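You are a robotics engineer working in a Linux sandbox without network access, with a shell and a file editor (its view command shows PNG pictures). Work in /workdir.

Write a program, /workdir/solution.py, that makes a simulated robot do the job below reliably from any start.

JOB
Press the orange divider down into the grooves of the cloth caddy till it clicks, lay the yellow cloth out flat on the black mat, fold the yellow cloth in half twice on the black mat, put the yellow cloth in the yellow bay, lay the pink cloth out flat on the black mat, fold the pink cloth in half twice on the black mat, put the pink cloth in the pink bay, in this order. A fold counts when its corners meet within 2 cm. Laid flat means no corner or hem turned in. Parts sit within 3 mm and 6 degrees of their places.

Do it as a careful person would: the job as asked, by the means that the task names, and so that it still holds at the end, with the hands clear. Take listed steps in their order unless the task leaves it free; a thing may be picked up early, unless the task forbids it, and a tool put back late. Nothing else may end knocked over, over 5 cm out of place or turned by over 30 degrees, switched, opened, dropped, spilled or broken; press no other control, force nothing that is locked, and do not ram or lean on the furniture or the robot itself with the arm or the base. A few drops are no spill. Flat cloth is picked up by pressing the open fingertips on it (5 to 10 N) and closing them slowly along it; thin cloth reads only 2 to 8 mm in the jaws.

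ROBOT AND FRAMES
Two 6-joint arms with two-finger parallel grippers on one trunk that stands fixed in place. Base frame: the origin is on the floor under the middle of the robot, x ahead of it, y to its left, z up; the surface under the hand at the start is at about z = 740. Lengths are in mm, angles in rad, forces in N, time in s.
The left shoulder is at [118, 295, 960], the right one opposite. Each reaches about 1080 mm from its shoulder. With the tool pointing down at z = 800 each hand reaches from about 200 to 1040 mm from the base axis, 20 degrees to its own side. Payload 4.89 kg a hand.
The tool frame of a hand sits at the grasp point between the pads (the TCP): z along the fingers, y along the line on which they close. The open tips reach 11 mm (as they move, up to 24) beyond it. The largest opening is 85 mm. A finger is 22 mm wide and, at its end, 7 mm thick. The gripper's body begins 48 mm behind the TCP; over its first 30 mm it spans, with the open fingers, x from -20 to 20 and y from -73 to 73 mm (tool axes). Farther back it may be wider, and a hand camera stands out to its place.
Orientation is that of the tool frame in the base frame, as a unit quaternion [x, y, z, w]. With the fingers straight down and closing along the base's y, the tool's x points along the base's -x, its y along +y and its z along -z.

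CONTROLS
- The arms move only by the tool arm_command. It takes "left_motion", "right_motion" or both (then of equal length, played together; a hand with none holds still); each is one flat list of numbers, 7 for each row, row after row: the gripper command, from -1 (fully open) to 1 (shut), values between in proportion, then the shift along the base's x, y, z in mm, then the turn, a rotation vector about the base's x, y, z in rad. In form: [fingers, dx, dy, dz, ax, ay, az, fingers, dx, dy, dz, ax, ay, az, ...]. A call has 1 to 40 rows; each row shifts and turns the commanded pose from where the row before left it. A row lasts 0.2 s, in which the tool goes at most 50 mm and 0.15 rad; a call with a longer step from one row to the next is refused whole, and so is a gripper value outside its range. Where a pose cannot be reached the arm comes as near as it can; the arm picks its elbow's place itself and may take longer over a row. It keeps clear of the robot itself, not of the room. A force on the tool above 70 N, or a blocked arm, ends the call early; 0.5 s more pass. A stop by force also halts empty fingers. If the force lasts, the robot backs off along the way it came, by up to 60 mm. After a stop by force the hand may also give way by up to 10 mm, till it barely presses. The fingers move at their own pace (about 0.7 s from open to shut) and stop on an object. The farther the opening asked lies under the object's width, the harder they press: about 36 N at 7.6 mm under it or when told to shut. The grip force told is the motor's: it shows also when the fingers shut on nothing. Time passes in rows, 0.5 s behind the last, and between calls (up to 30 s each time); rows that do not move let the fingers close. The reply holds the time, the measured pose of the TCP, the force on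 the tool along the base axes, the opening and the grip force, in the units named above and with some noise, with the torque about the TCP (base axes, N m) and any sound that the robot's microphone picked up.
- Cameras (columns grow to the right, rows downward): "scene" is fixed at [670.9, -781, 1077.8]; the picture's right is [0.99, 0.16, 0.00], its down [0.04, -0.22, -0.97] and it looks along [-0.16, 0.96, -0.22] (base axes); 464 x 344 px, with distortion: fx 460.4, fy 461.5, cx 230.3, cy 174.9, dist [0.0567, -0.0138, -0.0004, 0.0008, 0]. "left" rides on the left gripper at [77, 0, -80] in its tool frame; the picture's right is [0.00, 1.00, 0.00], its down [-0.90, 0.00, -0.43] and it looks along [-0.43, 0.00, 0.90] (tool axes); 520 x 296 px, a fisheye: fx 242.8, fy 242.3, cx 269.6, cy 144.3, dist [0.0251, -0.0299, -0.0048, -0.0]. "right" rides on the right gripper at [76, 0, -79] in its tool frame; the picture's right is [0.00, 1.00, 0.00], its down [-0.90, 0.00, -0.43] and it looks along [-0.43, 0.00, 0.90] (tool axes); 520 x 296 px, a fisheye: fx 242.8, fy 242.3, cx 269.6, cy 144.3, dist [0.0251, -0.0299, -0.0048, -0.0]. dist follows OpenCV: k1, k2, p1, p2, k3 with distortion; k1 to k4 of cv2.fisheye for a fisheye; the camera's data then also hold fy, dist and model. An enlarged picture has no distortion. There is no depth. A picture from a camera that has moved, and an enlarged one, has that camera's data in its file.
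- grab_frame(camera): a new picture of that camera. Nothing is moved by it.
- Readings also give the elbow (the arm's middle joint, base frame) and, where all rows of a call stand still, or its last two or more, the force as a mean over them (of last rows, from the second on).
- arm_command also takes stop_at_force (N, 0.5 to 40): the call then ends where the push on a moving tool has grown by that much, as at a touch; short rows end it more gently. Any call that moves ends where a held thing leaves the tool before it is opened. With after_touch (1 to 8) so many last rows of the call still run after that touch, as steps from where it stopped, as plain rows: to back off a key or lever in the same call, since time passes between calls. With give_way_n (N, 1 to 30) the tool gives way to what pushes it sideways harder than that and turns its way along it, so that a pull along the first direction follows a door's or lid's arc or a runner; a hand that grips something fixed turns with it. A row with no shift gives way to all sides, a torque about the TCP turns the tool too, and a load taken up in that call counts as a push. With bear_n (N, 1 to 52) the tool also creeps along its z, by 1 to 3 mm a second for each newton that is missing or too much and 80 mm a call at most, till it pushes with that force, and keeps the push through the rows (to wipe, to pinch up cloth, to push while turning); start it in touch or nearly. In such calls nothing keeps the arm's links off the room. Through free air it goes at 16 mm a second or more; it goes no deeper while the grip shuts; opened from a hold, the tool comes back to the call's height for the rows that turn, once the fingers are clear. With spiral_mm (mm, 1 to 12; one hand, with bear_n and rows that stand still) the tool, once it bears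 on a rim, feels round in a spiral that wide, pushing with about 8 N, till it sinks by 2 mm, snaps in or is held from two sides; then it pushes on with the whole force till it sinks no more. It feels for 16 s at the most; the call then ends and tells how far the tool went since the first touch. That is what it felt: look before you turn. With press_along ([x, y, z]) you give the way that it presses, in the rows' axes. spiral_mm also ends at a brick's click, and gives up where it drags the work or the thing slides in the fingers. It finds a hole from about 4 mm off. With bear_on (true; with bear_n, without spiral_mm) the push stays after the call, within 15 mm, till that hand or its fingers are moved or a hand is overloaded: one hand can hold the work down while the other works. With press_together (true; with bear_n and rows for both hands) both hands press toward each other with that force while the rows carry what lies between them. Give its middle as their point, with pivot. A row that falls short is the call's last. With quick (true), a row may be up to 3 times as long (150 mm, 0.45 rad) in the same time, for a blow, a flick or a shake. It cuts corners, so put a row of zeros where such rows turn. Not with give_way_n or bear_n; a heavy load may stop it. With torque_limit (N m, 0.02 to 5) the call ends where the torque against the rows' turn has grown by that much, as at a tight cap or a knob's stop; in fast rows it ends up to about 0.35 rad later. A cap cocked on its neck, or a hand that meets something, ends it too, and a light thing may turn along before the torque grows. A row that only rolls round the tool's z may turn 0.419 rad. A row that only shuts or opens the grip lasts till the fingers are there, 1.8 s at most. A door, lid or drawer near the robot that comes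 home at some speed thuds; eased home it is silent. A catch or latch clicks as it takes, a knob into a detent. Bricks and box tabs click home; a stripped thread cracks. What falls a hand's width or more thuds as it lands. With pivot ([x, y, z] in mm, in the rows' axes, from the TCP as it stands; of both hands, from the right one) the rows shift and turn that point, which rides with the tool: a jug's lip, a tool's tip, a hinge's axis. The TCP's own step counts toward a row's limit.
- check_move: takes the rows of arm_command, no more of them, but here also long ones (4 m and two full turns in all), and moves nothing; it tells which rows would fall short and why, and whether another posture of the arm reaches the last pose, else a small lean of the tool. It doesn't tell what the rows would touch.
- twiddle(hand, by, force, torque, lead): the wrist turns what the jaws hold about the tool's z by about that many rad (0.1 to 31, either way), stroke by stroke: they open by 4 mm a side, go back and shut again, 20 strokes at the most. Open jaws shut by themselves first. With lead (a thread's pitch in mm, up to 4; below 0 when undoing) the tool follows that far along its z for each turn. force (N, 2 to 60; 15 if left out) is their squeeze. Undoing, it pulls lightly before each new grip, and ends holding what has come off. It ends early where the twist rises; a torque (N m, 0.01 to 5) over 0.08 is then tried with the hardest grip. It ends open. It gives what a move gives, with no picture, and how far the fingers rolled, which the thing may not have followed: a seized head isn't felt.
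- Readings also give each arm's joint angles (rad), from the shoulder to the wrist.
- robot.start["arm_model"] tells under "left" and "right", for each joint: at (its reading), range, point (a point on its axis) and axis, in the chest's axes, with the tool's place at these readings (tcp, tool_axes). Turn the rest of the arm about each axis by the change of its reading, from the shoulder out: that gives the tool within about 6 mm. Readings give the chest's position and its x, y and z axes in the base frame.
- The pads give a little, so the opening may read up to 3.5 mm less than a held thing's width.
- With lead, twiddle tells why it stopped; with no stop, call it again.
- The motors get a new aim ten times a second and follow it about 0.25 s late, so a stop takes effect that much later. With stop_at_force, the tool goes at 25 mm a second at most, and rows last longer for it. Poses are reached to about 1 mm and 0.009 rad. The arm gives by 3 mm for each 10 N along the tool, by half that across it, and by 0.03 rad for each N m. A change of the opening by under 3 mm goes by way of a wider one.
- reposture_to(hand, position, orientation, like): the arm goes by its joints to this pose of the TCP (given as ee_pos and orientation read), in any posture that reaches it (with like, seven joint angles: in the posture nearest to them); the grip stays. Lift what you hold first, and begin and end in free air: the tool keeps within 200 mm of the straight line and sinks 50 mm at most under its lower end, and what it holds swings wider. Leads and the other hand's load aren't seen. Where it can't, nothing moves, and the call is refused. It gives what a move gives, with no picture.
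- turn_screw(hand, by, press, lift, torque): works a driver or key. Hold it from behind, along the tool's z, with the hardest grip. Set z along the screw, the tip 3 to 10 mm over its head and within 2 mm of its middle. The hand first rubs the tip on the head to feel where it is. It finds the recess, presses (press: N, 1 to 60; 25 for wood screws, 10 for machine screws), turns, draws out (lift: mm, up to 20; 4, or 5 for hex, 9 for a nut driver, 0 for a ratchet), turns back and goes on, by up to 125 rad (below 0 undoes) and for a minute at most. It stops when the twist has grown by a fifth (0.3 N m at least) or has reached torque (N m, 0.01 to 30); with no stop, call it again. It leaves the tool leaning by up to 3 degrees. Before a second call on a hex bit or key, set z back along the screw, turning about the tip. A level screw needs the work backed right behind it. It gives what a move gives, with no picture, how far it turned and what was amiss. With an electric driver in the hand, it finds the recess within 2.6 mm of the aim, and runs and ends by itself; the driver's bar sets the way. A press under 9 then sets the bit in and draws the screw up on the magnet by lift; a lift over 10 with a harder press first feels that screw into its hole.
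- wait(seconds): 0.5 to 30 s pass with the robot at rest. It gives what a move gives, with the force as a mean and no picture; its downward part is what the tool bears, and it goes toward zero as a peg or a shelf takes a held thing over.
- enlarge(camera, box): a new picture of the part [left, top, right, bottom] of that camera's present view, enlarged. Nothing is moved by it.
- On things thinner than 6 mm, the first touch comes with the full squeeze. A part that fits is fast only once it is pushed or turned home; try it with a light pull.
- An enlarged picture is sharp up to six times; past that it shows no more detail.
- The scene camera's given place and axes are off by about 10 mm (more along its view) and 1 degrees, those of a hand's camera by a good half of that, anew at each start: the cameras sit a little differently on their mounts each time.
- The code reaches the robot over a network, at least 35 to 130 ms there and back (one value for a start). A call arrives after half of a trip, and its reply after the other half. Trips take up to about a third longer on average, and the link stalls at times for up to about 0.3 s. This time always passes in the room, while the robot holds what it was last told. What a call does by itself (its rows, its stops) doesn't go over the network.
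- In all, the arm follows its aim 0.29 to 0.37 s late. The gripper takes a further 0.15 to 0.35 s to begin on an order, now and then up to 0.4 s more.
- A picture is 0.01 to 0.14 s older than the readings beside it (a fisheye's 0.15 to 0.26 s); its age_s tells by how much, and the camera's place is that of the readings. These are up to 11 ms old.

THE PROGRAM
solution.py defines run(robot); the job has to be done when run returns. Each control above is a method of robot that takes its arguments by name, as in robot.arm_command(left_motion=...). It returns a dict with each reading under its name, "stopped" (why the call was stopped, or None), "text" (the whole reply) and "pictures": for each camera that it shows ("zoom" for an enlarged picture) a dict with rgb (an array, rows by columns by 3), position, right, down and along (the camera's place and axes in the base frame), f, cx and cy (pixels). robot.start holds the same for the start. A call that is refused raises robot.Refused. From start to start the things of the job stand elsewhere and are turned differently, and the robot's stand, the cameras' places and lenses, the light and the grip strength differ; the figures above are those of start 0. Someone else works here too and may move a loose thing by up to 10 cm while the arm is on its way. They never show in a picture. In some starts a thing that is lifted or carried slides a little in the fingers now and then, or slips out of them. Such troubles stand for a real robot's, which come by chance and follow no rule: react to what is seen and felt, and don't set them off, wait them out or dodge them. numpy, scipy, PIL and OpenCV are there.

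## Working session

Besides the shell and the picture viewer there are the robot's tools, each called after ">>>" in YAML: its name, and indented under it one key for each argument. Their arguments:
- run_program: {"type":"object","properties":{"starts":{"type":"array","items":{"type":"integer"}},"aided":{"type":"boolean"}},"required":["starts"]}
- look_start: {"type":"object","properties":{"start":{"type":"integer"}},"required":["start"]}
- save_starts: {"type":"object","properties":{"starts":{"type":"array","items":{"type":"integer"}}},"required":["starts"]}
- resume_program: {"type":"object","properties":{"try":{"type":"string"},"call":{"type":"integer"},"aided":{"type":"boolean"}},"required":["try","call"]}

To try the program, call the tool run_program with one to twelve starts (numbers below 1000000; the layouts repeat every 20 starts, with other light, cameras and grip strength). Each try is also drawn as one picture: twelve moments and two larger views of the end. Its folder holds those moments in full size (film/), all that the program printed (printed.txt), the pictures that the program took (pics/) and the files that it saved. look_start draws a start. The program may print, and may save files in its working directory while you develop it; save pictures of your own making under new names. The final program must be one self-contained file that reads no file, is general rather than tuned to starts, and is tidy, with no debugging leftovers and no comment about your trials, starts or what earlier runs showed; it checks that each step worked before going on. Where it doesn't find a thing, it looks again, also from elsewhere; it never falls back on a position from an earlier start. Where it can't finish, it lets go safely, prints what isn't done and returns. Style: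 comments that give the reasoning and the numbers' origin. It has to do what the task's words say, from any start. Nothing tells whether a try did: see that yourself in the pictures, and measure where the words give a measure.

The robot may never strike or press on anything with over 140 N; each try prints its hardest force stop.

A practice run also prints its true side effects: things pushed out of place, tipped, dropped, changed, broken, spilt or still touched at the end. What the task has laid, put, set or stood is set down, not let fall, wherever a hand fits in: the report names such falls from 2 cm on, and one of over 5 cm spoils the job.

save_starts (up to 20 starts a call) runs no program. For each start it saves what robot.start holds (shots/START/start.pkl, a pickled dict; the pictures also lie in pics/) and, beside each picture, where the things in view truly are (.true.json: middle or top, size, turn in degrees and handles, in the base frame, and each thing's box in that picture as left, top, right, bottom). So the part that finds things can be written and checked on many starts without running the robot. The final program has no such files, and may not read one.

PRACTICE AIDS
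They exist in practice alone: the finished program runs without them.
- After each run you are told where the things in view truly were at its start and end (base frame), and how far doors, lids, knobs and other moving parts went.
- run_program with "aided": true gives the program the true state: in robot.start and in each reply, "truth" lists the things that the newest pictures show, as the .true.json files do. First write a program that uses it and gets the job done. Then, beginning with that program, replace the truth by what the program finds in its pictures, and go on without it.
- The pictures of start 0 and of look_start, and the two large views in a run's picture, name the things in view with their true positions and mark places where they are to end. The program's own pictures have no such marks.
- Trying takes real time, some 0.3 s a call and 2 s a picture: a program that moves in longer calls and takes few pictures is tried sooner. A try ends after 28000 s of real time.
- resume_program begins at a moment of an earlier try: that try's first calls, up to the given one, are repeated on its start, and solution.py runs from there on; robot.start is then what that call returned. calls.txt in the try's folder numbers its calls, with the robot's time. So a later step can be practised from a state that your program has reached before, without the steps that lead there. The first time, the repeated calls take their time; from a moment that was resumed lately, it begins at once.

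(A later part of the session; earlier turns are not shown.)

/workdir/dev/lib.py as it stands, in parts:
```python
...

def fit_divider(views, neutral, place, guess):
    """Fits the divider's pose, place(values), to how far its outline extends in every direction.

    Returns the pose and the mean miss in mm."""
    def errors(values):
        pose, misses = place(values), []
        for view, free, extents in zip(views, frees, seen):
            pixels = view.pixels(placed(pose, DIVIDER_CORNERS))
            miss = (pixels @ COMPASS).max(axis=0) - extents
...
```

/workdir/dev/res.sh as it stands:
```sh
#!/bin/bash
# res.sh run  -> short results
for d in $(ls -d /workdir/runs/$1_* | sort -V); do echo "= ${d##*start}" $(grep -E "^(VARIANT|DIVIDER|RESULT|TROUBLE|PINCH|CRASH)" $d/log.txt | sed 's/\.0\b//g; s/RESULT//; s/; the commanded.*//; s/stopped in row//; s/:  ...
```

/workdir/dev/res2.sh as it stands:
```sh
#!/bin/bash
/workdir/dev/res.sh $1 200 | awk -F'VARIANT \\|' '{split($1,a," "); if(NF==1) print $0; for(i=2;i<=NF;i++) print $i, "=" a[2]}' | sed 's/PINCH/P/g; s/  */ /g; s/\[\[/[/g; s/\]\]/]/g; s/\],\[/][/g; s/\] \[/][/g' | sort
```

```bash
cd /workdir/dev; ./res2.sh 023; for d in ../runs/023_*; do echo $(grep -h -E "^(fit_div|DIVIDER)" $d/log.txt | sed 's/fit_divider//; s/, /,/g'); done
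```

```text
 E0 p A0 C1 P 2.8 2 f1 [-1,8][-1,2] P 4.6 P 0 z [90,95] f2 [-14,1][-19,-15][-10,5] S24 38 =86
 E0 p A1 C0 P 3.5 4.1 f1 [-1,7][-1,0] P 7.4 P 0.1 TROUBLE 3 (right hand) lost z [1,103] f2 [-264,-19][-269,-33][-237,-40] S271 35 =89
 E0 y A0 C0 P 2.6 2.8 f1 [-7,7][-4,3] P 3.5 P 4.1 z [93,103] f2 [7,-1][4,-22][-12,2] S28 21 P 7.2 =86
 E0 y A1 C1 P 4.8 4.1 f1 [-7,7][-5,4] P 8 P 2.9 z [93,104] f2 [5,-1][7,-15][-10,5] S26 21 P 5.3 =89
 E1 p A0 C0 P 2.9 3 f1 [-3,9][-1,3] P 2.3 P 1.5 z [1,102] f2 [-156,97][-150,88][-143,110] S183 37 =87
 E1 p A1 C1 P 2.2 2.4 f1 [-2,7][-2,1] P 5.7 P 0 TROUBLE 3 (right hand) lost z [102,108] f2 [-16,-20][-14,-27][-13,1] S30 35 =90
 E1 y A0 C1 P 2.8 2 f1 [-8,6][-6,3] P 3 P 3.2 z [106,135] f2 [0,-17][9,-23][-10,1] S30 22 P 3.4 =87
 E1 y A1 C0 P 3.2 2.8 f1 [-7,7][-3,2] P 6.3 P 0.2 TROUBLE 4 (right hand) lost z [104,110] f2 [-21,-23][-15,-32][-14,2] S35 38 P 3.8 =90
 E2 p A0 C1 P 4.7 2.7 f1 [-2,6][-1,1] P 6 P 2.1 z [95,105] f2 [-70,-4][-68,-11][-12,-5] S70 31 =88
 E2 p A1 C0 P 2.3 2.3 f1 [-4,5][-4,3] P 5.8 P 1.6 z [81,106] f2 [-62,-1][-57,-6][-29,-2] S62 39 =91
 E2 y A0 C0 P 3.4 2.6 f1 [-8,6][-6,4] P 3.5 P 1.8 z [93,121] f2 [-30,10][-23,3][-23,1] S31 35 P 5.4 =88
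 E2 y A1 C1 P 3.6 2.5 f1 [-8,3][-6,-2] P 3 P 4.1 z [95,124] f2 [-18,-29][-8,-30][-16,-2] S34 32 P 1.5 =91
 R0 p A0 C1 P 2.9 2.9 f1 [-2,8][-1,1] P 4.6 3.2 z [-20,20,3][-13,12,-1][1,8,9] f2 [-8,21][-1,8][-5,8] S22 29 P 4.6 4.8 z [-17,24,-6][-12,13,-8][1,17,17] bay [-8,24][0,13][-12,14] S25 32 =80
 R0 p A1 C0 P 2.7 2.7 f1 [-2,8][-2,1] P 4.1 4.9 z [-27,13,4][-22,9,2][1,-4,8] f2 [-6,15][-1,7][-5,5] S16 29 P 3.6 3.7 z [-15,25,-4][-11,12,-6][4,4,4] bay [-14,24][-1,14][1,1] S27 31 =83
 R0 y A0 C0 P 2.3 2.6 f1 [-9,6][-5,5] P 3.3 7.4 z [-35,164,28][-89,58,0][-21,146,32] f2 [-56,184][-91,63][-53,155] S192 34 P 0.1 1.9 TROUBLE 3 (left hand) lost z [26,95,-17][12,79,-16][47,99,11] bay [-24,142][1,101][19,136] S144 63 =80
 R0 y A1 C1 P 3.8 2.9 f1 [-10,6][-9,4] P 3.6 6.7 z [-54,99,29][-87,-44,0][-25,75,31] f2 [-64,140][-78,-6][-66,133] S153 49 P 2.6 2.3 z [-34,171,62][-58,11,1][-17,155,69] bay [25,194][4,51][43,166] S195 61 =83
 R1 p A0 C0 P 2.8 2.3 f1 [-3,7][-1,3] P 5.5 3.3 z [-17,21,2][-11,12,-1][3,6,8] f2 [-8,13][0,3][-7,10] S15 22 P 6 4.8 z [-26,15,2][-17,9,2][13,18,28] bay [-8,15][-3,7][-28,19] S33 33 =81
 R1 p A1 C1 P 2.2 1.9 f1 [-2,8][-1,2] P 3.9 3.2 z [-17,23,2][-8,15,-1][1,6,8] f2 [-8,19][-4,10][-4,8] S20 22 P 3.7 2.3 z [-14,26,3][-9,15,1][4,2,7] bay [-1,42][4,35][4,-3] S45 37 =84
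 R1 y A0 C1 P 4.1 2.9 f1 [-14,7][-9,8] P 2.2 4.2 z [-38,61,45][-9,-3,13][-17,34,25] f2 [-64,83][-20,-1][-27,54] S104 33 P 2.6 3.7 z [-22,86,55][-6,4,14][-13,59,32] bay [-48,80][0,-4][12,53] S96 42 =81
 R1 y A1 C0 P 2.7 2.5 f1 [-7,7][-6,4] P 3.2 6.7 z [-16,19,-1][0,13,-3][6,7,7] f2 [-10,18][1,6][-5,7] S20 28 P 3.8 2.8 z [-15,5,-2][-7,5,-4][4,16,19] bay [-11,3][-1,-2][12,14] S25 45 =84
 R2 p A0 C1 P 2.4 1.7 f1 [-3,7][-3,2] P 3.6 4.5 z [-28,15,0][-24,9,-1][3,2,6] f2 [-7,-6][-1,-16][-4,5] S21 33 P 5.1 3.8 z [-10,-1,2][-3,-8,-2][8,-7,9] bay [-8,-1][0,-8][-2,-7] S10 27 =82
 R2 p A1 C0 P 2.6 3.5 f1 [-1,7][-1,1] P 4.2 4.5 z [-20,33,11][-16,13,-3][10,20,16] f2 [-16,10][-4,-17][-13,20] S38 34 P 2.9 4.4 z [-31,74,31][-44,-5,-5][-30,74,35] bay [-21,100][-38,-9][15,77] S110 58 =85
 R2 y A0 C0 P 3.1 3 f1 [-8,7][-4,4] P 3.4 7.2 z [-32,37,19][-20,29,28][13,14,14] f2 [-20,27][-20,15][-10,13] S33 26 P 4.7 4.1 z [-8,34,-3][3,28,7][11,24,15] bay [-7,30][-7,26][16,13] S30 28 =82
 R2 y A1 C1 P 3.7 3.7 f1 [-9,7][-5,4] P 3.9 2.8 z [-34,125,31][-37,-14,0][-14,103,34] f2 [-46,159][-6,-31][-41,132] S194 39 P 2.6 2.2 z [-22,150,42][22,-53,-13][5,121,43] bay [35,140][9,-50][45,113] S191 64 =85
[619.1,-180.7,0.1] 0.59 [0.62,0.48,-0.01] 0.78 DIVIDER ['snap'] [0.71,-0.56,0.16] [730.3,-0.3,1.6] 0.99
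[673.0,-189.6,0.4] 0.70 [-0.88,0.51,-0.01] 0.33 DIVIDER ['snap'] [0.7,0.07,-2.5] [730.5,0.2,1.6] 0.92
[620.3,-190.1,0.2] 0.58 [1.24,-9.53,-0.02] 0.77 DIVIDER ['snap'] [-0.14,0.7,0.36] [731.3,0.8,1.6] 0.89
[780.8,-193.8,0.2] 1.15 [0.51,0.3,0.0] 0.63 DIVIDER ['snap'] [-1.51,-1.77,0.3] [728.3,-2.7,1.6] 0.85
[726.0,-194.3,-0.2] 0.74 [0.68,0.64,-0.01] 0.76 DIVIDER ['snap'] [0.65,0.91,0.52] [731.4,0.4,1.6] 0.89
[632.0,-183.0,0.4] 1.01 [-0.14,-0.02,-0.02] 0.93 DIVIDER ['snap'] [0.71,-0.88,-0.12] [730.7,-0.0,1.6] 1.15
[607.4,-170.2,-0.1] 0.94 [-1.61,0.82,0.01] 0.96 DIVIDER [] [2.2,-0.5,17.4] [735.8,9.7,1.5] 7.83
[612.1,-169.5,0.0] 0.79 [-0.16,1.03,-0.01] 0.59 DIVIDER ['snap'] [0.27,0.89,0.22] [730.9,1.3,1.6] 0.96
[647.8,-204.2,-0.1] 0.60 [-0.69,-0.29,-0.0] 0.38 DIVIDER ['snap'] [0.56,-0.02,-0.01] [731.4,0.6,1.6] 0.79
[644.6,-168.0,-0.3] 0.94 [-0.26,-0.46,-0.01] 0.47 DIVIDER ['snap'] [1.14,-0.4,-0.56] [731.6,0.9,1.6] 1.01
[707.0,-205.9,-0.1] 0.89 [-0.74,1.04,-0.0] 0.35 DIVIDER ['snap'] [0.72,0.13,0.53] [731.7,0.2,1.6] 0.95
[750.1,-176.6,-0.5] 0.61 [0.88,0.72,-0.0] 0.53 DIVIDER ['snap'] [0.23,0.32,0.71] [731.0,-0.2,1.6] 0.91
```

```bash
cd /workdir; ls; ls dev dev/src; wc -l dev/src/*.py dev/*.py; ls runs | tail -15
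```

```text
__pycache__
dev
pics
runs
shots
solution.py
start0
dev:
base.py
dbg.py
e1.py
e10.py
e11.py
e12.py
e13.py
e14.py
e15.py
e16.py
e17.py
e18.py
e2.py
e3.py
e4.py
e5.py
e6.py
e7.py
e8.py
e9.py
f.py
g.py
h.py
hang.py
lib.py
m.png
mk.sh
mont.py
pick.py
res.sh
res2.sh
src
starts0.png
starts1.png
starts2.png
starts3.png
starts4.png
t1.py
t2.py
t3.py
t4.py
t5.py
t6.py
t7.py
t8.py
tail.py
x.py
y.py
z.py

dev/src:
a_motion.py
b_camera.py
c_survey.py
d_bench.py
e_divider.py
   229 dev/src/a_motion.py
   147 dev/src/b_camera.py
   176 dev/src/c_survey.py
    82 dev/src/d_bench.py
   154 dev/src/e_divider.py
   104 dev/base.py
    88 dev/dbg.py
    30 dev/e1.py
    31 dev/e10.py
    71 dev/e11.py
    34 dev/e12.py
    17 dev/e13.py
    59 dev/e14.py
    45 dev/e15.py
    71 dev/e16.py
     6 dev/e17.py
    20 dev/e18.py
    50 dev/e2.py
    26 dev/e3.py
    23 dev/e4.py
    27 dev/e5.py
    45 dev/e6.py
    26 dev/e7.py
    52 dev/e8.py
    38 dev/e9.py
    66 dev/f.py
    48 dev/g.py
   110 dev/h.py
    12 dev/hang.py
   876 dev/lib.py
    22 dev/mont.py
    15 dev/pick.py
    16 dev/t1.py
    36 dev/t2.py
    16 dev/t3.py
     6 dev/t4.py
    26 dev/t5.py
    22 dev/t6.py
    24 dev/t7.py
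    13 dev/t8.py
     7 dev/tail.py
   137 dev/x.py
    85 dev/y.py
    46 dev/z.py
  3234 total
021_start65
022_start66
022_start71
023_start80
023_start81
023_start82
023_start83
023_start84
023_start85
023_start86
023_start87
023_start88
023_start89
023_start90
023_start91
```

```bash
cd /workdir/dev; cat src/a_motion.py src/b_camera.py
```

```text
import itertools
import math
from collections import namedtuple

import cv2
import numpy as np
from scipy import ndimage
from scipy.optimize import least_squares
from scipy.spatial.transform import Rotation

# ----------------------------------------------------------------------------------------------
# Geometry
# ----------------------------------------------------------------------------------------------

HANDS = ("left", "right")
UP = np.array([0.0, 0.0, 1.0])
WIDE_OPEN = 85.0
Pose = namedtuple("Pose", "p R")      # the TCP, and the tool's axes as the columns of a matrix


class Trouble(Exception):
    """A step went wrong; the caller looks again and repeats it, or gives up."""


def unit(v):
    return np.asarray(v, float) / (np.linalg.norm(v) + 1e-12)


def toward(angle):
    return np.array([math.cos(angle), math.sin(angle)])


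def heading(v):
    return math.atan2(v[1], v[0])


def across(v):
    """The level vector v turned a quarter turn to the left."""
    return np.array([-v[1], v[0]], float)


def wrap(angle, period=2 * math.pi):
    return (angle + period / 2) % period - period / 2


def at_height(xy, z):
    xy = np.asarray(xy, float)[..., :2]
    return np.concatenate([xy, np.full(xy.shape[:-1] + (1,), float(z))], axis=-1)


def turn(vector):
    return Rotation.from_rotvec(vector).as_matrix()


def leaning(lean):
    """The turn that swings downward fingers toward the level vector lean, by its length in rad."""
    return turn([lean[1], -lean[0], 0.0])


def tool_axes(yaw, lean=(0.0, 0.0)):
    """Fingers down with the camera looking toward yaw and the jaws closing across it, then leant."""
    return leaning(lean) @ turn(yaw * UP) @ np.diag([-1.0, 1.0, -1.0])


def raised(pose, by):
    return Pose(pose.p + by * UP, pose.R)


def tip_reach(opening):
    """How far the fingertips stand beyond the TCP.

    They swing on 57 mm links, from 11 mm when wide open to 24 mm when nearly shut."""
    sine = opening / 114.0 - 0.087
    return 11.0 + 53.7 * (math.sqrt(1 - sine * sine) - 0.7525)


def tip_pose(point, R, opening=0.0):
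    """The pose that puts the middle of the fingertips over a point, their lowest edge at its height."""
    # A tip is 22 mm wide and 7 mm thick, so one of its edges hangs lower when the tool leans.
    droop = 11.0 * abs(R[2, 0]) + (opening / 2 + 7.0) * abs(R[2, 1])
    return Pose(np.asarray(point, float) + droop * UP - tip_reach(opening) * R[:, 2], R)


# ----------------------------------------------------------------------------------------------
# Arms
# ----------------------------------------------------------------------------------------------

class Arms:
    """Moves one or both hands through poses, and keeps the latest readings."""

    ROW_TIME, ROW_TURN, MOST_ROWS = 0.2, 0.14, 40       # just inside arm_command's limits

    def __init__(self, robot):
        self.robot = robot
        self.reading = robot.start
        self.model = robot.start["arm_model"]
        self.chest = np.array(robot.start["chest position"], float)
        self.aim = {hand: self.pose(hand) for hand in HANDS}
        self.opening = {hand: WIDE_OPEN for hand in HANDS}
        self.felt = {hand: np.zeros(3) for hand in HANDS}       # the force during the last move
        self.heard = []
        self.at_rest = True

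    def pose(self, hand):
        return Pose(np.array(self.reading[hand + "_ee_pos"], float),
                    Rotation.from_quat(self.reading[hand + "_orientation"]).as_matrix())

    def tip(self, hand):
        p, R = self.pose(hand)
        return p + tip_reach(self.width(hand)) * R[:, 2]

    def width(self, hand):
        return float(self.reading[hand + "_width"])

    def force(self, hand):
        return np.array(self.reading.get(hand + "_mean force", self.reading[hand + "_ft_force"]), float)

    def shoulder(self, hand):
        return self.chest + np.array(self.model[hand]["point"][0], float)

    def bearing(self, hand, point):
        """The heading from the arm's first axis to a point; the wrist rolls 2.7 rad either way of it."""
        return heading(np.asarray(point)[:2] - self.shoulder(hand)[:2])

    def slack(self, hand, pose):
        """How far the arm is from being stretched straight at a pose, in mm.

        Lengths from arm_model: upper arm 425, forearm 392, sideways offset 134, wrist link 100,
        and 242 from the wrist to the TCP."""
        fingers = pose.R[:, 2]
        wrist = pose.p - 242.0 * fingers - self.shoulder(hand)
        offset = math.asin(min(1.0, 134.0 / np.linalg.norm(wrist[:2])))
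        ahead = toward(heading(wrist) + (offset if hand == "left" else -offset))
        link = unit(np.cross(fingers, at_height(across(ahead), 0)))
        return 817.0 - np.linalg.norm(wrist - 100.0 * link)

    def play(self, rows, **options):
        """Sends rows, given as {hand: [(opening, shift, turn), ...]}; returns why it stopped, or None."""
        count = len(next(iter(rows.values())))
        for first in range(0, count, self.MOST_ROWS):
            motions = {}
            for hand, its_rows in rows.items():
                flat = []
                for opening, shift, spin in its_rows[first:first + self.MOST_ROWS]:
                    flat += [1 - 2 * opening / WIDE_OPEN, *shift, *spin]
                    self.aim[hand] = Pose(self.aim[hand].p + shift, turn(spin) @ self.aim[hand].R)
                    self.opening[hand] = opening
                motions[hand + "_motion"] = [float(value) for value in flat]
            self.at_rest = False
            try:
                self._keep(self.robot.arm_command(**motions, **options))
                stopped = self.reading["stopped"]
                self.felt = {hand: self.force(hand) for hand in HANDS}
            finally:
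                self._recover_aims(rows, 0.0 if options else 2.0)
            if stopped:
                return stopped
        return None

    def settle(self):
        """Waits out the arm's lag and a picture's age, so that the next picture matches the readings."""
        if not self.at_rest:
            self._keep(self.robot.wait(seconds=0.6))
            self.at_rest = True

    def _keep(self, reading):
        self.reading = reading
        if reading.get("heard"):
            self.heard.append(str(reading["heard"]))

    def _recover_aims(self, hands, tolerance):
        # Rows are steps from the commanded pose. Where the robot has changed that by itself, it is
        # found again from the pose at rest and the arm's give: 0.3 mm/N along the tool, half across.
        def astray(hand):
            return np.linalg.norm(self.pose(hand).p - self.aim[hand].p) > tolerance or twisted(hand)

        def twisted(hand):
            return Rotation.from_matrix(self.pose(hand).R @ self.aim[hand].R.T).magnitude() > 0.02

        if any(astray(hand) for hand in hands):
            self.settle()
        for hand in filter(astray, hands):
            (p, R), force = self.pose(hand), self.force(hand)
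            if np.linalg.norm(force) > 3.0:                 # below that it is sensor noise
                p = p - R @ (np.array([0.15, 0.15, 0.3]) * (R.T @ force))
            self.aim[hand] = Pose(p, R if twisted(hand) else self.aim[hand].R)

    def rows_through(self, paths, speed, opening=None):
        """Rows that take the hands through their lists of poses in step with each other."""
        rows = {hand: [] for hand in paths}
        here = {hand: self.aim[hand] for hand in paths}
        for goals in zip(*paths.values()):
            legs = {hand: (goal.p - here[hand].p, Rotation.from_matrix(goal.R @ here[hand].R.T).as_rotvec())
                    for hand, goal in zip(paths, goals)}
            count = max(max(1, math.ceil(np.linalg.norm(shift) / (speed * self.ROW_TIME)),
                            math.ceil(np.linalg.norm(spin) / self.ROW_TURN)) for shift, spin in legs.values())
            for hand, (shift, spin) in legs.items():
                jaws = self.opening[hand] if opening is None else opening
                rows[hand] += [(jaws, shift / count, spin / count)] * count
            here = dict(zip(paths, goals))
        return rows

    def follow(self, paths, speed=220.0, opening=None):
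        """Moves through {hand: [pose, ...]} at speed mm/s and makes sure that the hands got there."""
        for _ in range(2):
            stopped = self.play(self.rows_through(paths, speed, opening))
            if stopped:
                raise Trouble(stopped)
            paths = {hand: path[-1:] for hand, path in paths.items()}
            short = [hand for hand, path in paths.items() if np.linalg.norm(self.pose(hand).p - path[0].p) > 8.0]
            if not short:
                return
            if np.linalg.norm(self.felt[short[0]]) > 8.0:
                break
        raise Trouble(f"the {short[0]} hand fell short of its goal")

    def go(self, goals, speed=220.0, opening=None):
        self.follow({hand: [goal] for hand, goal in goals.items()}, speed, opening)

    def go_exactly(self, goals, speed=220.0, opening=None):
        """Also takes out the millimetre or two by which the arm misses a pose."""
        self.go(goals, speed, opening)
        self._recover_aims(goals, 0.0)
        self.go(goals)

    def stand(self, hands, openings, **options):
        """Rows that move the fingers alone, through a list of openings."""
        zero = np.zeros(3)
        return self.play({hand: [(opening, zero, zero) for opening in openings] for hand in hands}, **options)


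# ----------------------------------------------------------------------------------------------
# Cameras
# ----------------------------------------------------------------------------------------------

def told_axes(picture):
    return np.column_stack([picture[name] for name in ("right", "down", "along")])


class View:
    """A picture from a hand camera, with the geometry to go between its pixels and the base frame."""

    def __init__(self, picture, mount, tool, opening):
        self.picture, self.tool, self.opening = picture, tool, opening
        self.rgb = picture["rgb"]
        self.focal = np.array([picture["f"], picture.get("fy", picture["f"])], float)
        self.centre = np.array([picture["cx"], picture["cy"]], float)
        self.remount(mount)

    def remount(self, mount):
        """mount holds the way from the TCP to the camera (mm) and its twist (rad), in its told axes."""
        self.mount, told = mount, told_axes(self.picture)
        self.place = self.tool.p + told @ mount[:3]
        self.axes = told @ turn(mount[3:])

    def pixels(self, points):
        local = (np.asarray(points, float) - self.place) @ self.axes
        side, depth = local[..., :2], local[..., 2:]
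        if self.picture.get("model") != "fisheye":
            return self.centre + self.focal * side / np.maximum(depth, 1e-3)
        radius = np.linalg.norm(side, axis=-1, keepdims=True) + 1e-9
        angle = np.minimum(np.arctan2(radius, depth), 1.3)      # the lens law turns back beyond its rim
        law = 1 + sum(k * angle ** (2 * n + 2) for n, k in enumerate(self.picture["dist"]))
        return self.centre + self.focal * side * angle * law / radius

    def rays(self, pixels):
        """Lines of sight of an enlarged picture, which has no distortion."""
        return at_height((np.asarray(pixels, float) - self.centre) / self.focal, 1.0) @ self.axes.T

    def on_plane(self, pixels, z):
        rays = self.rays(pixels)
        return (self.place + rays * (z - self.place[2]) / rays[..., 2:])[..., :2]

    def unblocked(self):
        """The pixels that show the room rather than this hand's own gripper or the lens's rim."""
        free = np.ones(self.rgb.shape[:2], np.uint8)
        half, tip = self.opening / 2, tip_reach(self.opening)
        # Boxes in the tool frame, a few mm larger than the fingers, their links and the body.
        boxes = [((-42, 42), (-45, 45), (-75, -42))]
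        for side in (-1, 1):
            boxes.append(((-16, 16), (side * (half - 5), side * (half + 20)), (-30, tip + 5)))
            boxes.append(((-25, 25), (side * (half - 15), side * 80), (-75, tip - 32)))
        for box in boxes:
            corners = np.array(list(itertools.product(*(np.linspace(*span, 3) for span in box))))
            outline = np.clip(self.pixels(self.tool.p + corners @ self.tool.R.T), -9999, 9999)
            cv2.fillConvexPoly(free, cv2.convexHull(outline.astype(np.int32)), 0)
        if self.picture.get("model") == "fisheye":
            rows, columns = np.indices(free.shape)
            free[np.hypot(columns - self.centre[0], rows - self.centre[1]) > self.focal[0]] = 0
        return free > 0


class Plan:
    """A view redrawn as a map of a level plane: columns run along x and rows along y."""

    def __init__(self, view, z, middle, half, cell=1.0):
        self.view, self.z, self.cell = view, z, cell
        self.origin = np.asarray(middle, float)[:2] - half
        count = int(2 * half / cell) + 1
        cells = np.stack(np.meshgrid(np.arange(count), np.arange(count)), axis=-1)
        source = view.pixels(at_height(self.points(cells), z)).astype(np.float32)
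        self.rgb = cv2.remap(view.rgb, source, None, cv2.INTER_LINEAR)
        self.seen = cv2.remap(view.unblocked().astype(np.uint8) * 255, source, None, cv2.INTER_LINEAR) == 255

    def points(self, cells):
        return self.origin + self.cell * np.asarray(cells, float)

    def cells(self, points):
        return (np.asarray(points, float)[..., :2] - self.origin) / self.cell

    def sample(self, image, points):
        return sample(image, self.cells(points))


def sample(image, pixels):
    """An image's values between its pixels; zero outside it."""
    pixels = np.asarray(pixels, float)
    flat = pixels.reshape(-1, 2)
    values = ndimage.map_coordinates(np.asarray(image, np.float32), [flat[:, 1], flat[:, 0]], order=1)
    return values.reshape(pixels.shape[:-1])


class Eyes:
    """Takes pictures with the hand cameras."""

    # The open fingers hide the picture's lower part; the middle of the rest lies 13 degrees
    # from the fingers' direction, so an upright hand looks down at that slant.
    SLANT = math.radians(13)

    def __init__(self, robot, arms):
        self.robot, self.arms = robot, arms
        self.mount, self.first = {}, {}
        for hand in HANDS:
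            picture = robot.grab_frame(camera=hand)["pictures"][hand]
            way = told_axes(picture).T @ (picture["position"] - arms.pose(hand).p)
            self.mount[hand] = np.concatenate([way, np.zeros(3)])
            self.first[hand] = self._view(hand, picture)

    def _view(self, hand, picture):
        return View(picture, self.mount[hand], self.arms.pose(hand), self.arms.width(hand))

    def wide(self, hand):
        self.arms.settle()
        return self._view(hand, self.robot.grab_frame(camera=hand)["pictures"][hand])

    def expected(self, hand, tool):
        """The geometry of the whole fisheye view as it would be from a tool pose."""
        first = self.first[hand]
        swing = tool.R @ first.tool.R.T
        picture = dict(first.picture, **{name: swing @ first.picture[name] for name in ("right", "down", "along")})
        return View(picture, self.mount[hand], tool, self.arms.width(hand))

    def close_up(self, hand, points):
        """An enlarged picture that takes in the given points."""
        self.arms.settle()
        whole = self.expected(hand, self.arms.pose(hand))
        pixels = whole.pixels(points)
        size = np.array(whole.rgb.shape[1::-1])
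        # The enlarged picture is square and takes its scale from the box's width.
        side = np.minimum(max(np.ptp(pixels, axis=0).max(), 80), size)
        low = np.clip((pixels.min(axis=0) + pixels.max(axis=0) - side) / 2, 0, size - side)
        reply = self.robot.enlarge(camera=hand, box=[int(value) for value in (*low, *(low + side))])
        return self._view(hand, reply["pictures"]["zoom"])

    def pose_to_see(self, hand, point, yaw, distance, slant=SLANT):
        """The tool pose whose camera sees a point from that far, looking toward yaw and down at a slant."""
        R = tool_axes(yaw, (slant - self.SLANT) * toward(yaw))
        sight = at_height(math.sin(slant) * toward(yaw), -math.cos(slant))
        first = self.first[hand]
        return Pose(point - distance * sight - R @ first.tool.R.T @ (first.place - first.tool.p), R)


def square(middle, half, yaw=0.0):
    """The corners of a level square or rectangle, anticlockwise."""
    corners = np.array([[-1, -1], [1, -1], [1, 1], [-1, 1]]) * half
    return np.asarray(middle, float)[:2] + corners @ np.array([toward(yaw), across(toward(yaw))])
```

```bash
cd /workdir/dev; cat src/c_survey.py src/d_bench.py
```

```text
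# ----------------------------------------------------------------------------------------------
# Colours, the mat and the caddy
# ----------------------------------------------------------------------------------------------

TABLE_GUESS = 740.0     # from the task's words; the calibration measures it
# Hue (degrees), how far it may stray, and least saturation, once the table is made neutral grey.
# Bare wood has nearly the hue of the yellow, but a saturation of only 0.5.
COLOURS = {"yellow": (46, 12, 0.55), "pink": (-18, 20, 0.22), "orange": (21, 8, 0.5)}
Rectangle = namedtuple("Rectangle", "middle half yaw")


def neutral_colour(view):
    """The camera's colour cast. Most of what lies before the robot is white, grey or black."""
    plan = Plan(view, TABLE_GUESS, view.tool.p, 350, 5)
    rgb = plan.rgb[plan.seen].astype(float)
    rgb = rgb[(rgb.max(axis=1) < 250) & (rgb.min(axis=1) > 25)]
    return np.median(rgb / rgb.mean(axis=1, keepdims=True), axis=0)


def balanced(rgb, neutral):
    return cv2.GaussianBlur((rgb / neutral).astype(np.float32), (0, 0), 0.6)


def colour_mask(rgb, neutral, colour):
    middle, stray, least = COLOURS[colour]
    hue, saturation, value = cv2.split(cv2.cvtColor(balanced(rgb, neutral), cv2.COLOR_RGB2HSV))
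    # Where bright light clips the red channel, the hue drifts away from red.
    drift = 4.0 * (rgb[..., 0] > 248)
    return (np.abs(wrap(hue - middle - drift * np.sign(middle), 360)) < stray + drift) & (saturation > least) & (value > 20)


def colourfulness(rgb, neutral):
    return np.ptp(balanced(rgb, neutral), axis=2)


def blobs(mask, least):
    """The connected parts of a mask that have at least so many pixels, the largest first."""
    count, labels, stats, _ = cv2.connectedComponentsWithStats(mask.astype(np.uint8))
    sizes = stats[:, cv2.CC_STAT_AREA]
    return [labels == n for n in sorted(range(1, count), key=lambda n: -sizes[n]) if sizes[n] >= least]


def box_round(plan, mask):
    """The smallest rectangle round a mask, and the share of it that the mask fills."""
    middle, size, degrees = cv2.minAreaRect(np.argwhere(mask)[:, ::-1].astype(np.float32))
    size = np.array(size) + 1
    return Rectangle(plan.points(middle), size * plan.cell / 2, math.radians(degrees)), mask.sum() / size.prod()


def whole_table(view, z=TABLE_GUESS):
    return Plan(view, z, view.tool.p[:2] + [150, 0], 650, 3.0)


def spot_mat(view, neutral):
    """The black mat, roughly: a dark grey rectangle with room for a spread cloth."""
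    plan = whole_table(view)
    _, saturation, value = cv2.split(cv2.cvtColor(balanced(plan.rgb, neutral), cv2.COLOR_RGB2HSV))
    dark = plan.seen & (saturation < 0.2) & (value < 0.5 * np.percentile(value[plan.seen], 75))
    # Opening cuts off the narrow shadows that may join it.
    for blob in blobs(cv2.morphologyEx(dark.astype(np.uint8), cv2.MORPH_OPEN, np.ones((15, 15))), 9000):
        box, fill = box_round(plan, blob)
        if fill > 0.85 and 160 < box.half.min() and box.half.max() < 260:
            return box
    return None


def spot_bays(view, neutral):
    """The two bay floors, roughly: evenly coloured squares side by side, unlike the wrinkled cloths."""
    plan = whole_table(view)
    value = balanced(plan.rgb, neutral).max(axis=2)
    found = {"yellow": [], "pink": []}
    for colour, floors in found.items():
        for blob in blobs(colour_mask(plan.rgb, neutral, colour) & plan.seen, 1500):
            box, fill = box_round(plan, blob)
            inner = value[ndimage.binary_erosion(blob, iterations=4)]
            if fill > 0.88 and 55 < box.half.min() and box.half.max() < 100 and inner.std() < 0.08 * inner.mean():
                floors.append(box)
    for yellow, pink in itertools.product(found["yellow"], found["pink"]):
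        if abs(np.linalg.norm(yellow.middle - pink.middle) - 2 * Caddy.PATCH_OFFSET) < 30:
            return Caddy((yellow.middle + pink.middle) / 2, heading(yellow.middle - pink.middle))
    return None


class Caddy:
    """Where the caddy stands. Its axis points from the pink bay to the yellow one; the grooves lie across its middle."""

    HALF = np.array([198.0, 99.0])      # outside, along and across the axis
    FLOOR, RIM = 4.0, 40.0              # heights over the table
    BAY_OFFSET, BAY_HALF = 98.0, 94.0   # from the caddy's middle to a bay's middle; half a bay's inside
    PATCH_OFFSET, PATCH_HALF = 100.0, 80.0      # the same for the coloured patch on a bay's floor

    def __init__(self, middle, yaw):
        self.middle, self.yaw = np.asarray(middle, float), yaw

    def outward(self, colour):
        return toward(self.yaw) * (1 if colour == "yellow" else -1)

    def bay(self, colour):
        return self.middle + self.BAY_OFFSET * self.outward(colour)


def edge_pixels(view, image, box, z, search):
    """For each side of a level rectangle, the pixels near it where the image rises most going inward."""
    corners, free = square(*box), view.unblocked()
    offsets = np.arange(-search, search + 0.01, 0.2)
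    sides = []
    for start, end in zip(corners, np.roll(corners, -1, axis=0)):
        inward = across(unit(end - start))
        stations = start + np.linspace(0.06, 0.94, 45)[:, None] * (end - start)
        scans = view.pixels(at_height(stations[:, None] + offsets[:, None] * inward, z))
        rise = ndimage.gaussian_filter1d(sample(image, scans), 4, axis=1, order=1, mode="nearest")
        good = (sample(free, scans).min(axis=1) > 0.99) & (rise.max(axis=1) > 0.8)
        sides.append(scans[np.arange(len(scans)), rise.argmax(axis=1)][good])
    return sides


def edge_errors(view, sides, box, z):
    """How far those pixels, laid on the plane, miss the rectangle's sides, in mm."""
    corners = square(*box)
    return np.concatenate([(view.on_plane(pixels, z) - start) @ across(unit(end - start))
                           for pixels, start, end in zip(sides, corners, np.roll(corners, -1, axis=0))])


def fit_edges(views, images, layout, guess, z, calibrate):
    """Fits the level rectangles that layout(values) gives to their edges in views of one camera.

    With calibrate the camera's mount is fitted too: only the true one makes the edges fall in the
    same place from every side and distance. Returns the values and the mount."""
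    def misses(values):
        for view in views:
            view.remount(values[count:] if calibrate else told)
        return np.concatenate([edge_errors(view, sides, box, z) for view, found in zip(views, edges)
                               for sides, box in zip(found, layout(values))])

    def errors(values):
        # The task puts the mount within about 6 mm and 0.01 rad of the told one.
        return np.concatenate([misses(values), 0.3 * (views[0].mount - told) / np.repeat([6.0, 0.01], 3)])

    count, told = len(guess), views[0].mount
    values = np.concatenate([guess, told if calibrate else []])
    for search in (19.0, 6.0, 3.0):     # first as wide as an uncalibrated camera may be off, then narrowly
        edges = [[edge_pixels(view, image, box, z, search) for box in layout(values)]
                 for view, image in zip(views, images)]
        if len(misses(values)) < 60 * len(views):
            raise Trouble("too little of the outline is in sight")
        values = least_squares(errors, values, loss="cauchy", f_scale=search / 5, x_scale="jac", max_nfev=40).x
        typical = np.percentile(np.abs(misses(values)), 80)
    log("fit_edges", values[:count], views[0].mount[:3] - told[:3], 1000 * views[0].mount[3:], typical)
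    if typical > 1.2:
        raise Trouble("the outline does not fit")
    return values[:count], views[0].mount


def fit_mat(views, mat, table):
    """The mat's exact place and the camera's mount, from views of the bare mat from several sides."""
    def layout(values):
        return [Rectangle(values[:2], values[2:4], values[4])]

    images = [-view.rgb.mean(axis=2) for view in views]
    values, mount = fit_edges(views, images, layout, [*mat.middle, *mat.half, mat.yaw], table, True)
    return layout(values)[0], mount


def fit_caddy(views, neutral, caddy, table):
    """The caddy's exact place from its floor patches; from three views or more also the camera's mount."""
    def layout(values):
        placed, scale = Caddy(values[:2], values[2]), values[3]
        return [Rectangle(placed.middle + scale * Caddy.PATCH_OFFSET * placed.outward(colour),
                          scale * Caddy.PATCH_HALF, placed.yaw) for colour in ("yellow", "pink")]

    images = [colourfulness(view.rgb, neutral) for view in views]
    values, mount = fit_edges(views, images, layout, [*caddy.middle, caddy.yaw, 1.0], table + Caddy.FLOOR,
                              len(views) >= 3)
    return Caddy(values[:2], values[2]), mount


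class Bench:
    """The workplace as the robot has found it: table height, mat and caddy."""

    def __init__(self, robot):
        self.arms = Arms(robot)
        self.eyes = Eyes(robot, self.arms)
        self.neutral = {hand: neutral_colour(self.eyes.first[hand]) for hand in HANDS}
        self.table = TABLE_GUESS
        self.mat = self.caddy = None

    def over(self, xy, height):
        return at_height(xy, self.table + height)

    def reach(self, hand, xy, height, yaw, lean=(0.0, 0.0), opening=0.0):
        """The pose with the fingertips there; at the rim of the arm's reach they lean outward as needed."""
        outward = toward(self.arms.bearing(hand, xy))
        for more in np.arange(0.0, 0.8, 0.04):
            pose = tip_pose(self.over(xy, height), tool_axes(yaw, lean + more * outward), opening)
            if self.arms.slack(hand, pose) > 10.0:
                break
        return pose

    def park(self, hand):
        """Takes a hand out of the other's way: first sideways at a safe height, as the arms may overlap."""
        side = 1 if hand == "left" else -1
        rest = Pose(self.over(self.arms.shoulder(hand)[:2] + [370, 220], 260), tool_axes(-0.6 * side))
        p, R = self.arms.aim[hand]
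        if np.linalg.norm(p - rest.p) > 5:
            high = at_height(p, max(p[2], self.table + 135))        # the fingertips clear the divider
            aside = at_height((p + rest.p) / 2, high[2])
            self.arms.follow({hand: [Pose(high, R), Pose(aside, R), rest]})

    def face(self, hand, point, yaw, distance, slant=Eyes.SLANT):
        """Turns a hand's camera on a point, from nearer the shoulder if that is all the arm can do."""
        pose = self.eyes.pose_to_see(hand, point, yaw, distance, slant)
        while self.arms.slack(hand, pose) < 15.0:
            pose = Pose(pose.p + 10.0 * unit(self.arms.shoulder(hand) - pose.p), pose.R)
        self.arms.go({hand: pose}, opening=WIDE_OPEN)

    def look(self, hand, xy, half, yaw, distance, slant=Eyes.SLANT):
        """An enlarged picture of a square of the table."""
        self.face(hand, self.over(xy, 0), yaw, distance, slant)
        return self.eyes.close_up(hand, self.over(square(xy, half, yaw), 0))

    def search(self, hand, spot, name):
        """Looks over the table on the hand's side, from one place after another, till spot finds the thing."""
        side = 1 if hand == "left" else -1
        for y, yaw in ((250, 0.0), (100, 0.0), (450, 0.0), (250, -0.7), (250, 0.7), (0, -0.4)):
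            self.arms.go({hand: Pose(self.over([540, side * y], 440), tool_axes(side * yaw))}, opening=WIDE_OPEN)
            found = spot(self.eyes.wide(hand), self.neutral[hand])
            if found is not None:
                return found
        raise Trouble(f"the {name} is nowhere to be seen")

    def survey_mat(self):
        """Finds the mat, feels the table's height on it and calibrates the left camera on its outline."""
        self.park("right")
        mat = self.search("left", spot_mat, "black mat")
        self.arms.go({"left": self.reach("left", mat.middle, 20, 0.0)}, opening=0.0)
        self.arms.play(self.arms.rows_through({"left": [raised(self.arms.aim["left"], -45)]}, 15), stop_at_force=3)
        self.arms.stand(["left"], [0.0] * 5, bear_n=4)
        self.table = self.arms.tip("left")[2] + 0.5         # the pads give that much
        log("table", self.table)
        self.arms.go({"left": raised(self.arms.aim["left"], 100)})
        # The whole mat from three sides fixes the camera's twist, a corner from close by its place.
        views = [self.look("left", mat.middle, mat.half.max() + 40, yaw, 520) for yaw in (1.5, 0.0, -1.5)]
        whole = [box for box in (spot_mat(view, self.neutral["left"]) for view in views) if box is not None] or [mat]
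        mat = max(whole, key=lambda box: box.half.prod())._replace(middle=np.mean([box.middle for box in whole], axis=0))
        corner = min(square(mat.middle, 0.8 * mat.half, mat.yaw),
                     key=lambda xy: np.linalg.norm(xy - self.arms.shoulder("left")[:2]))
        views += [self.look("left", corner, 110, yaw, 260, 0.5) for yaw in (-1.5, 0.0)]
        self.mat, self.eyes.mount["left"] = fit_mat(views, mat, self.table)

    def survey_caddy(self):
        """Finds the empty caddy and calibrates the right camera on its floor patches."""
        self.park("left")
        caddy = self.search("right", spot_bays, "cloth caddy")
        views = [self.look("right", caddy.middle, 210, yaw, distance, slant)
                 for yaw, distance, slant in ((-1.2, 330, 0.1), (0.2, 470, 0.3), (1.6, 330, 0.4))]
        self.caddy, self.eyes.mount["right"] = fit_caddy(views, self.neutral["right"], caddy, self.table)
```

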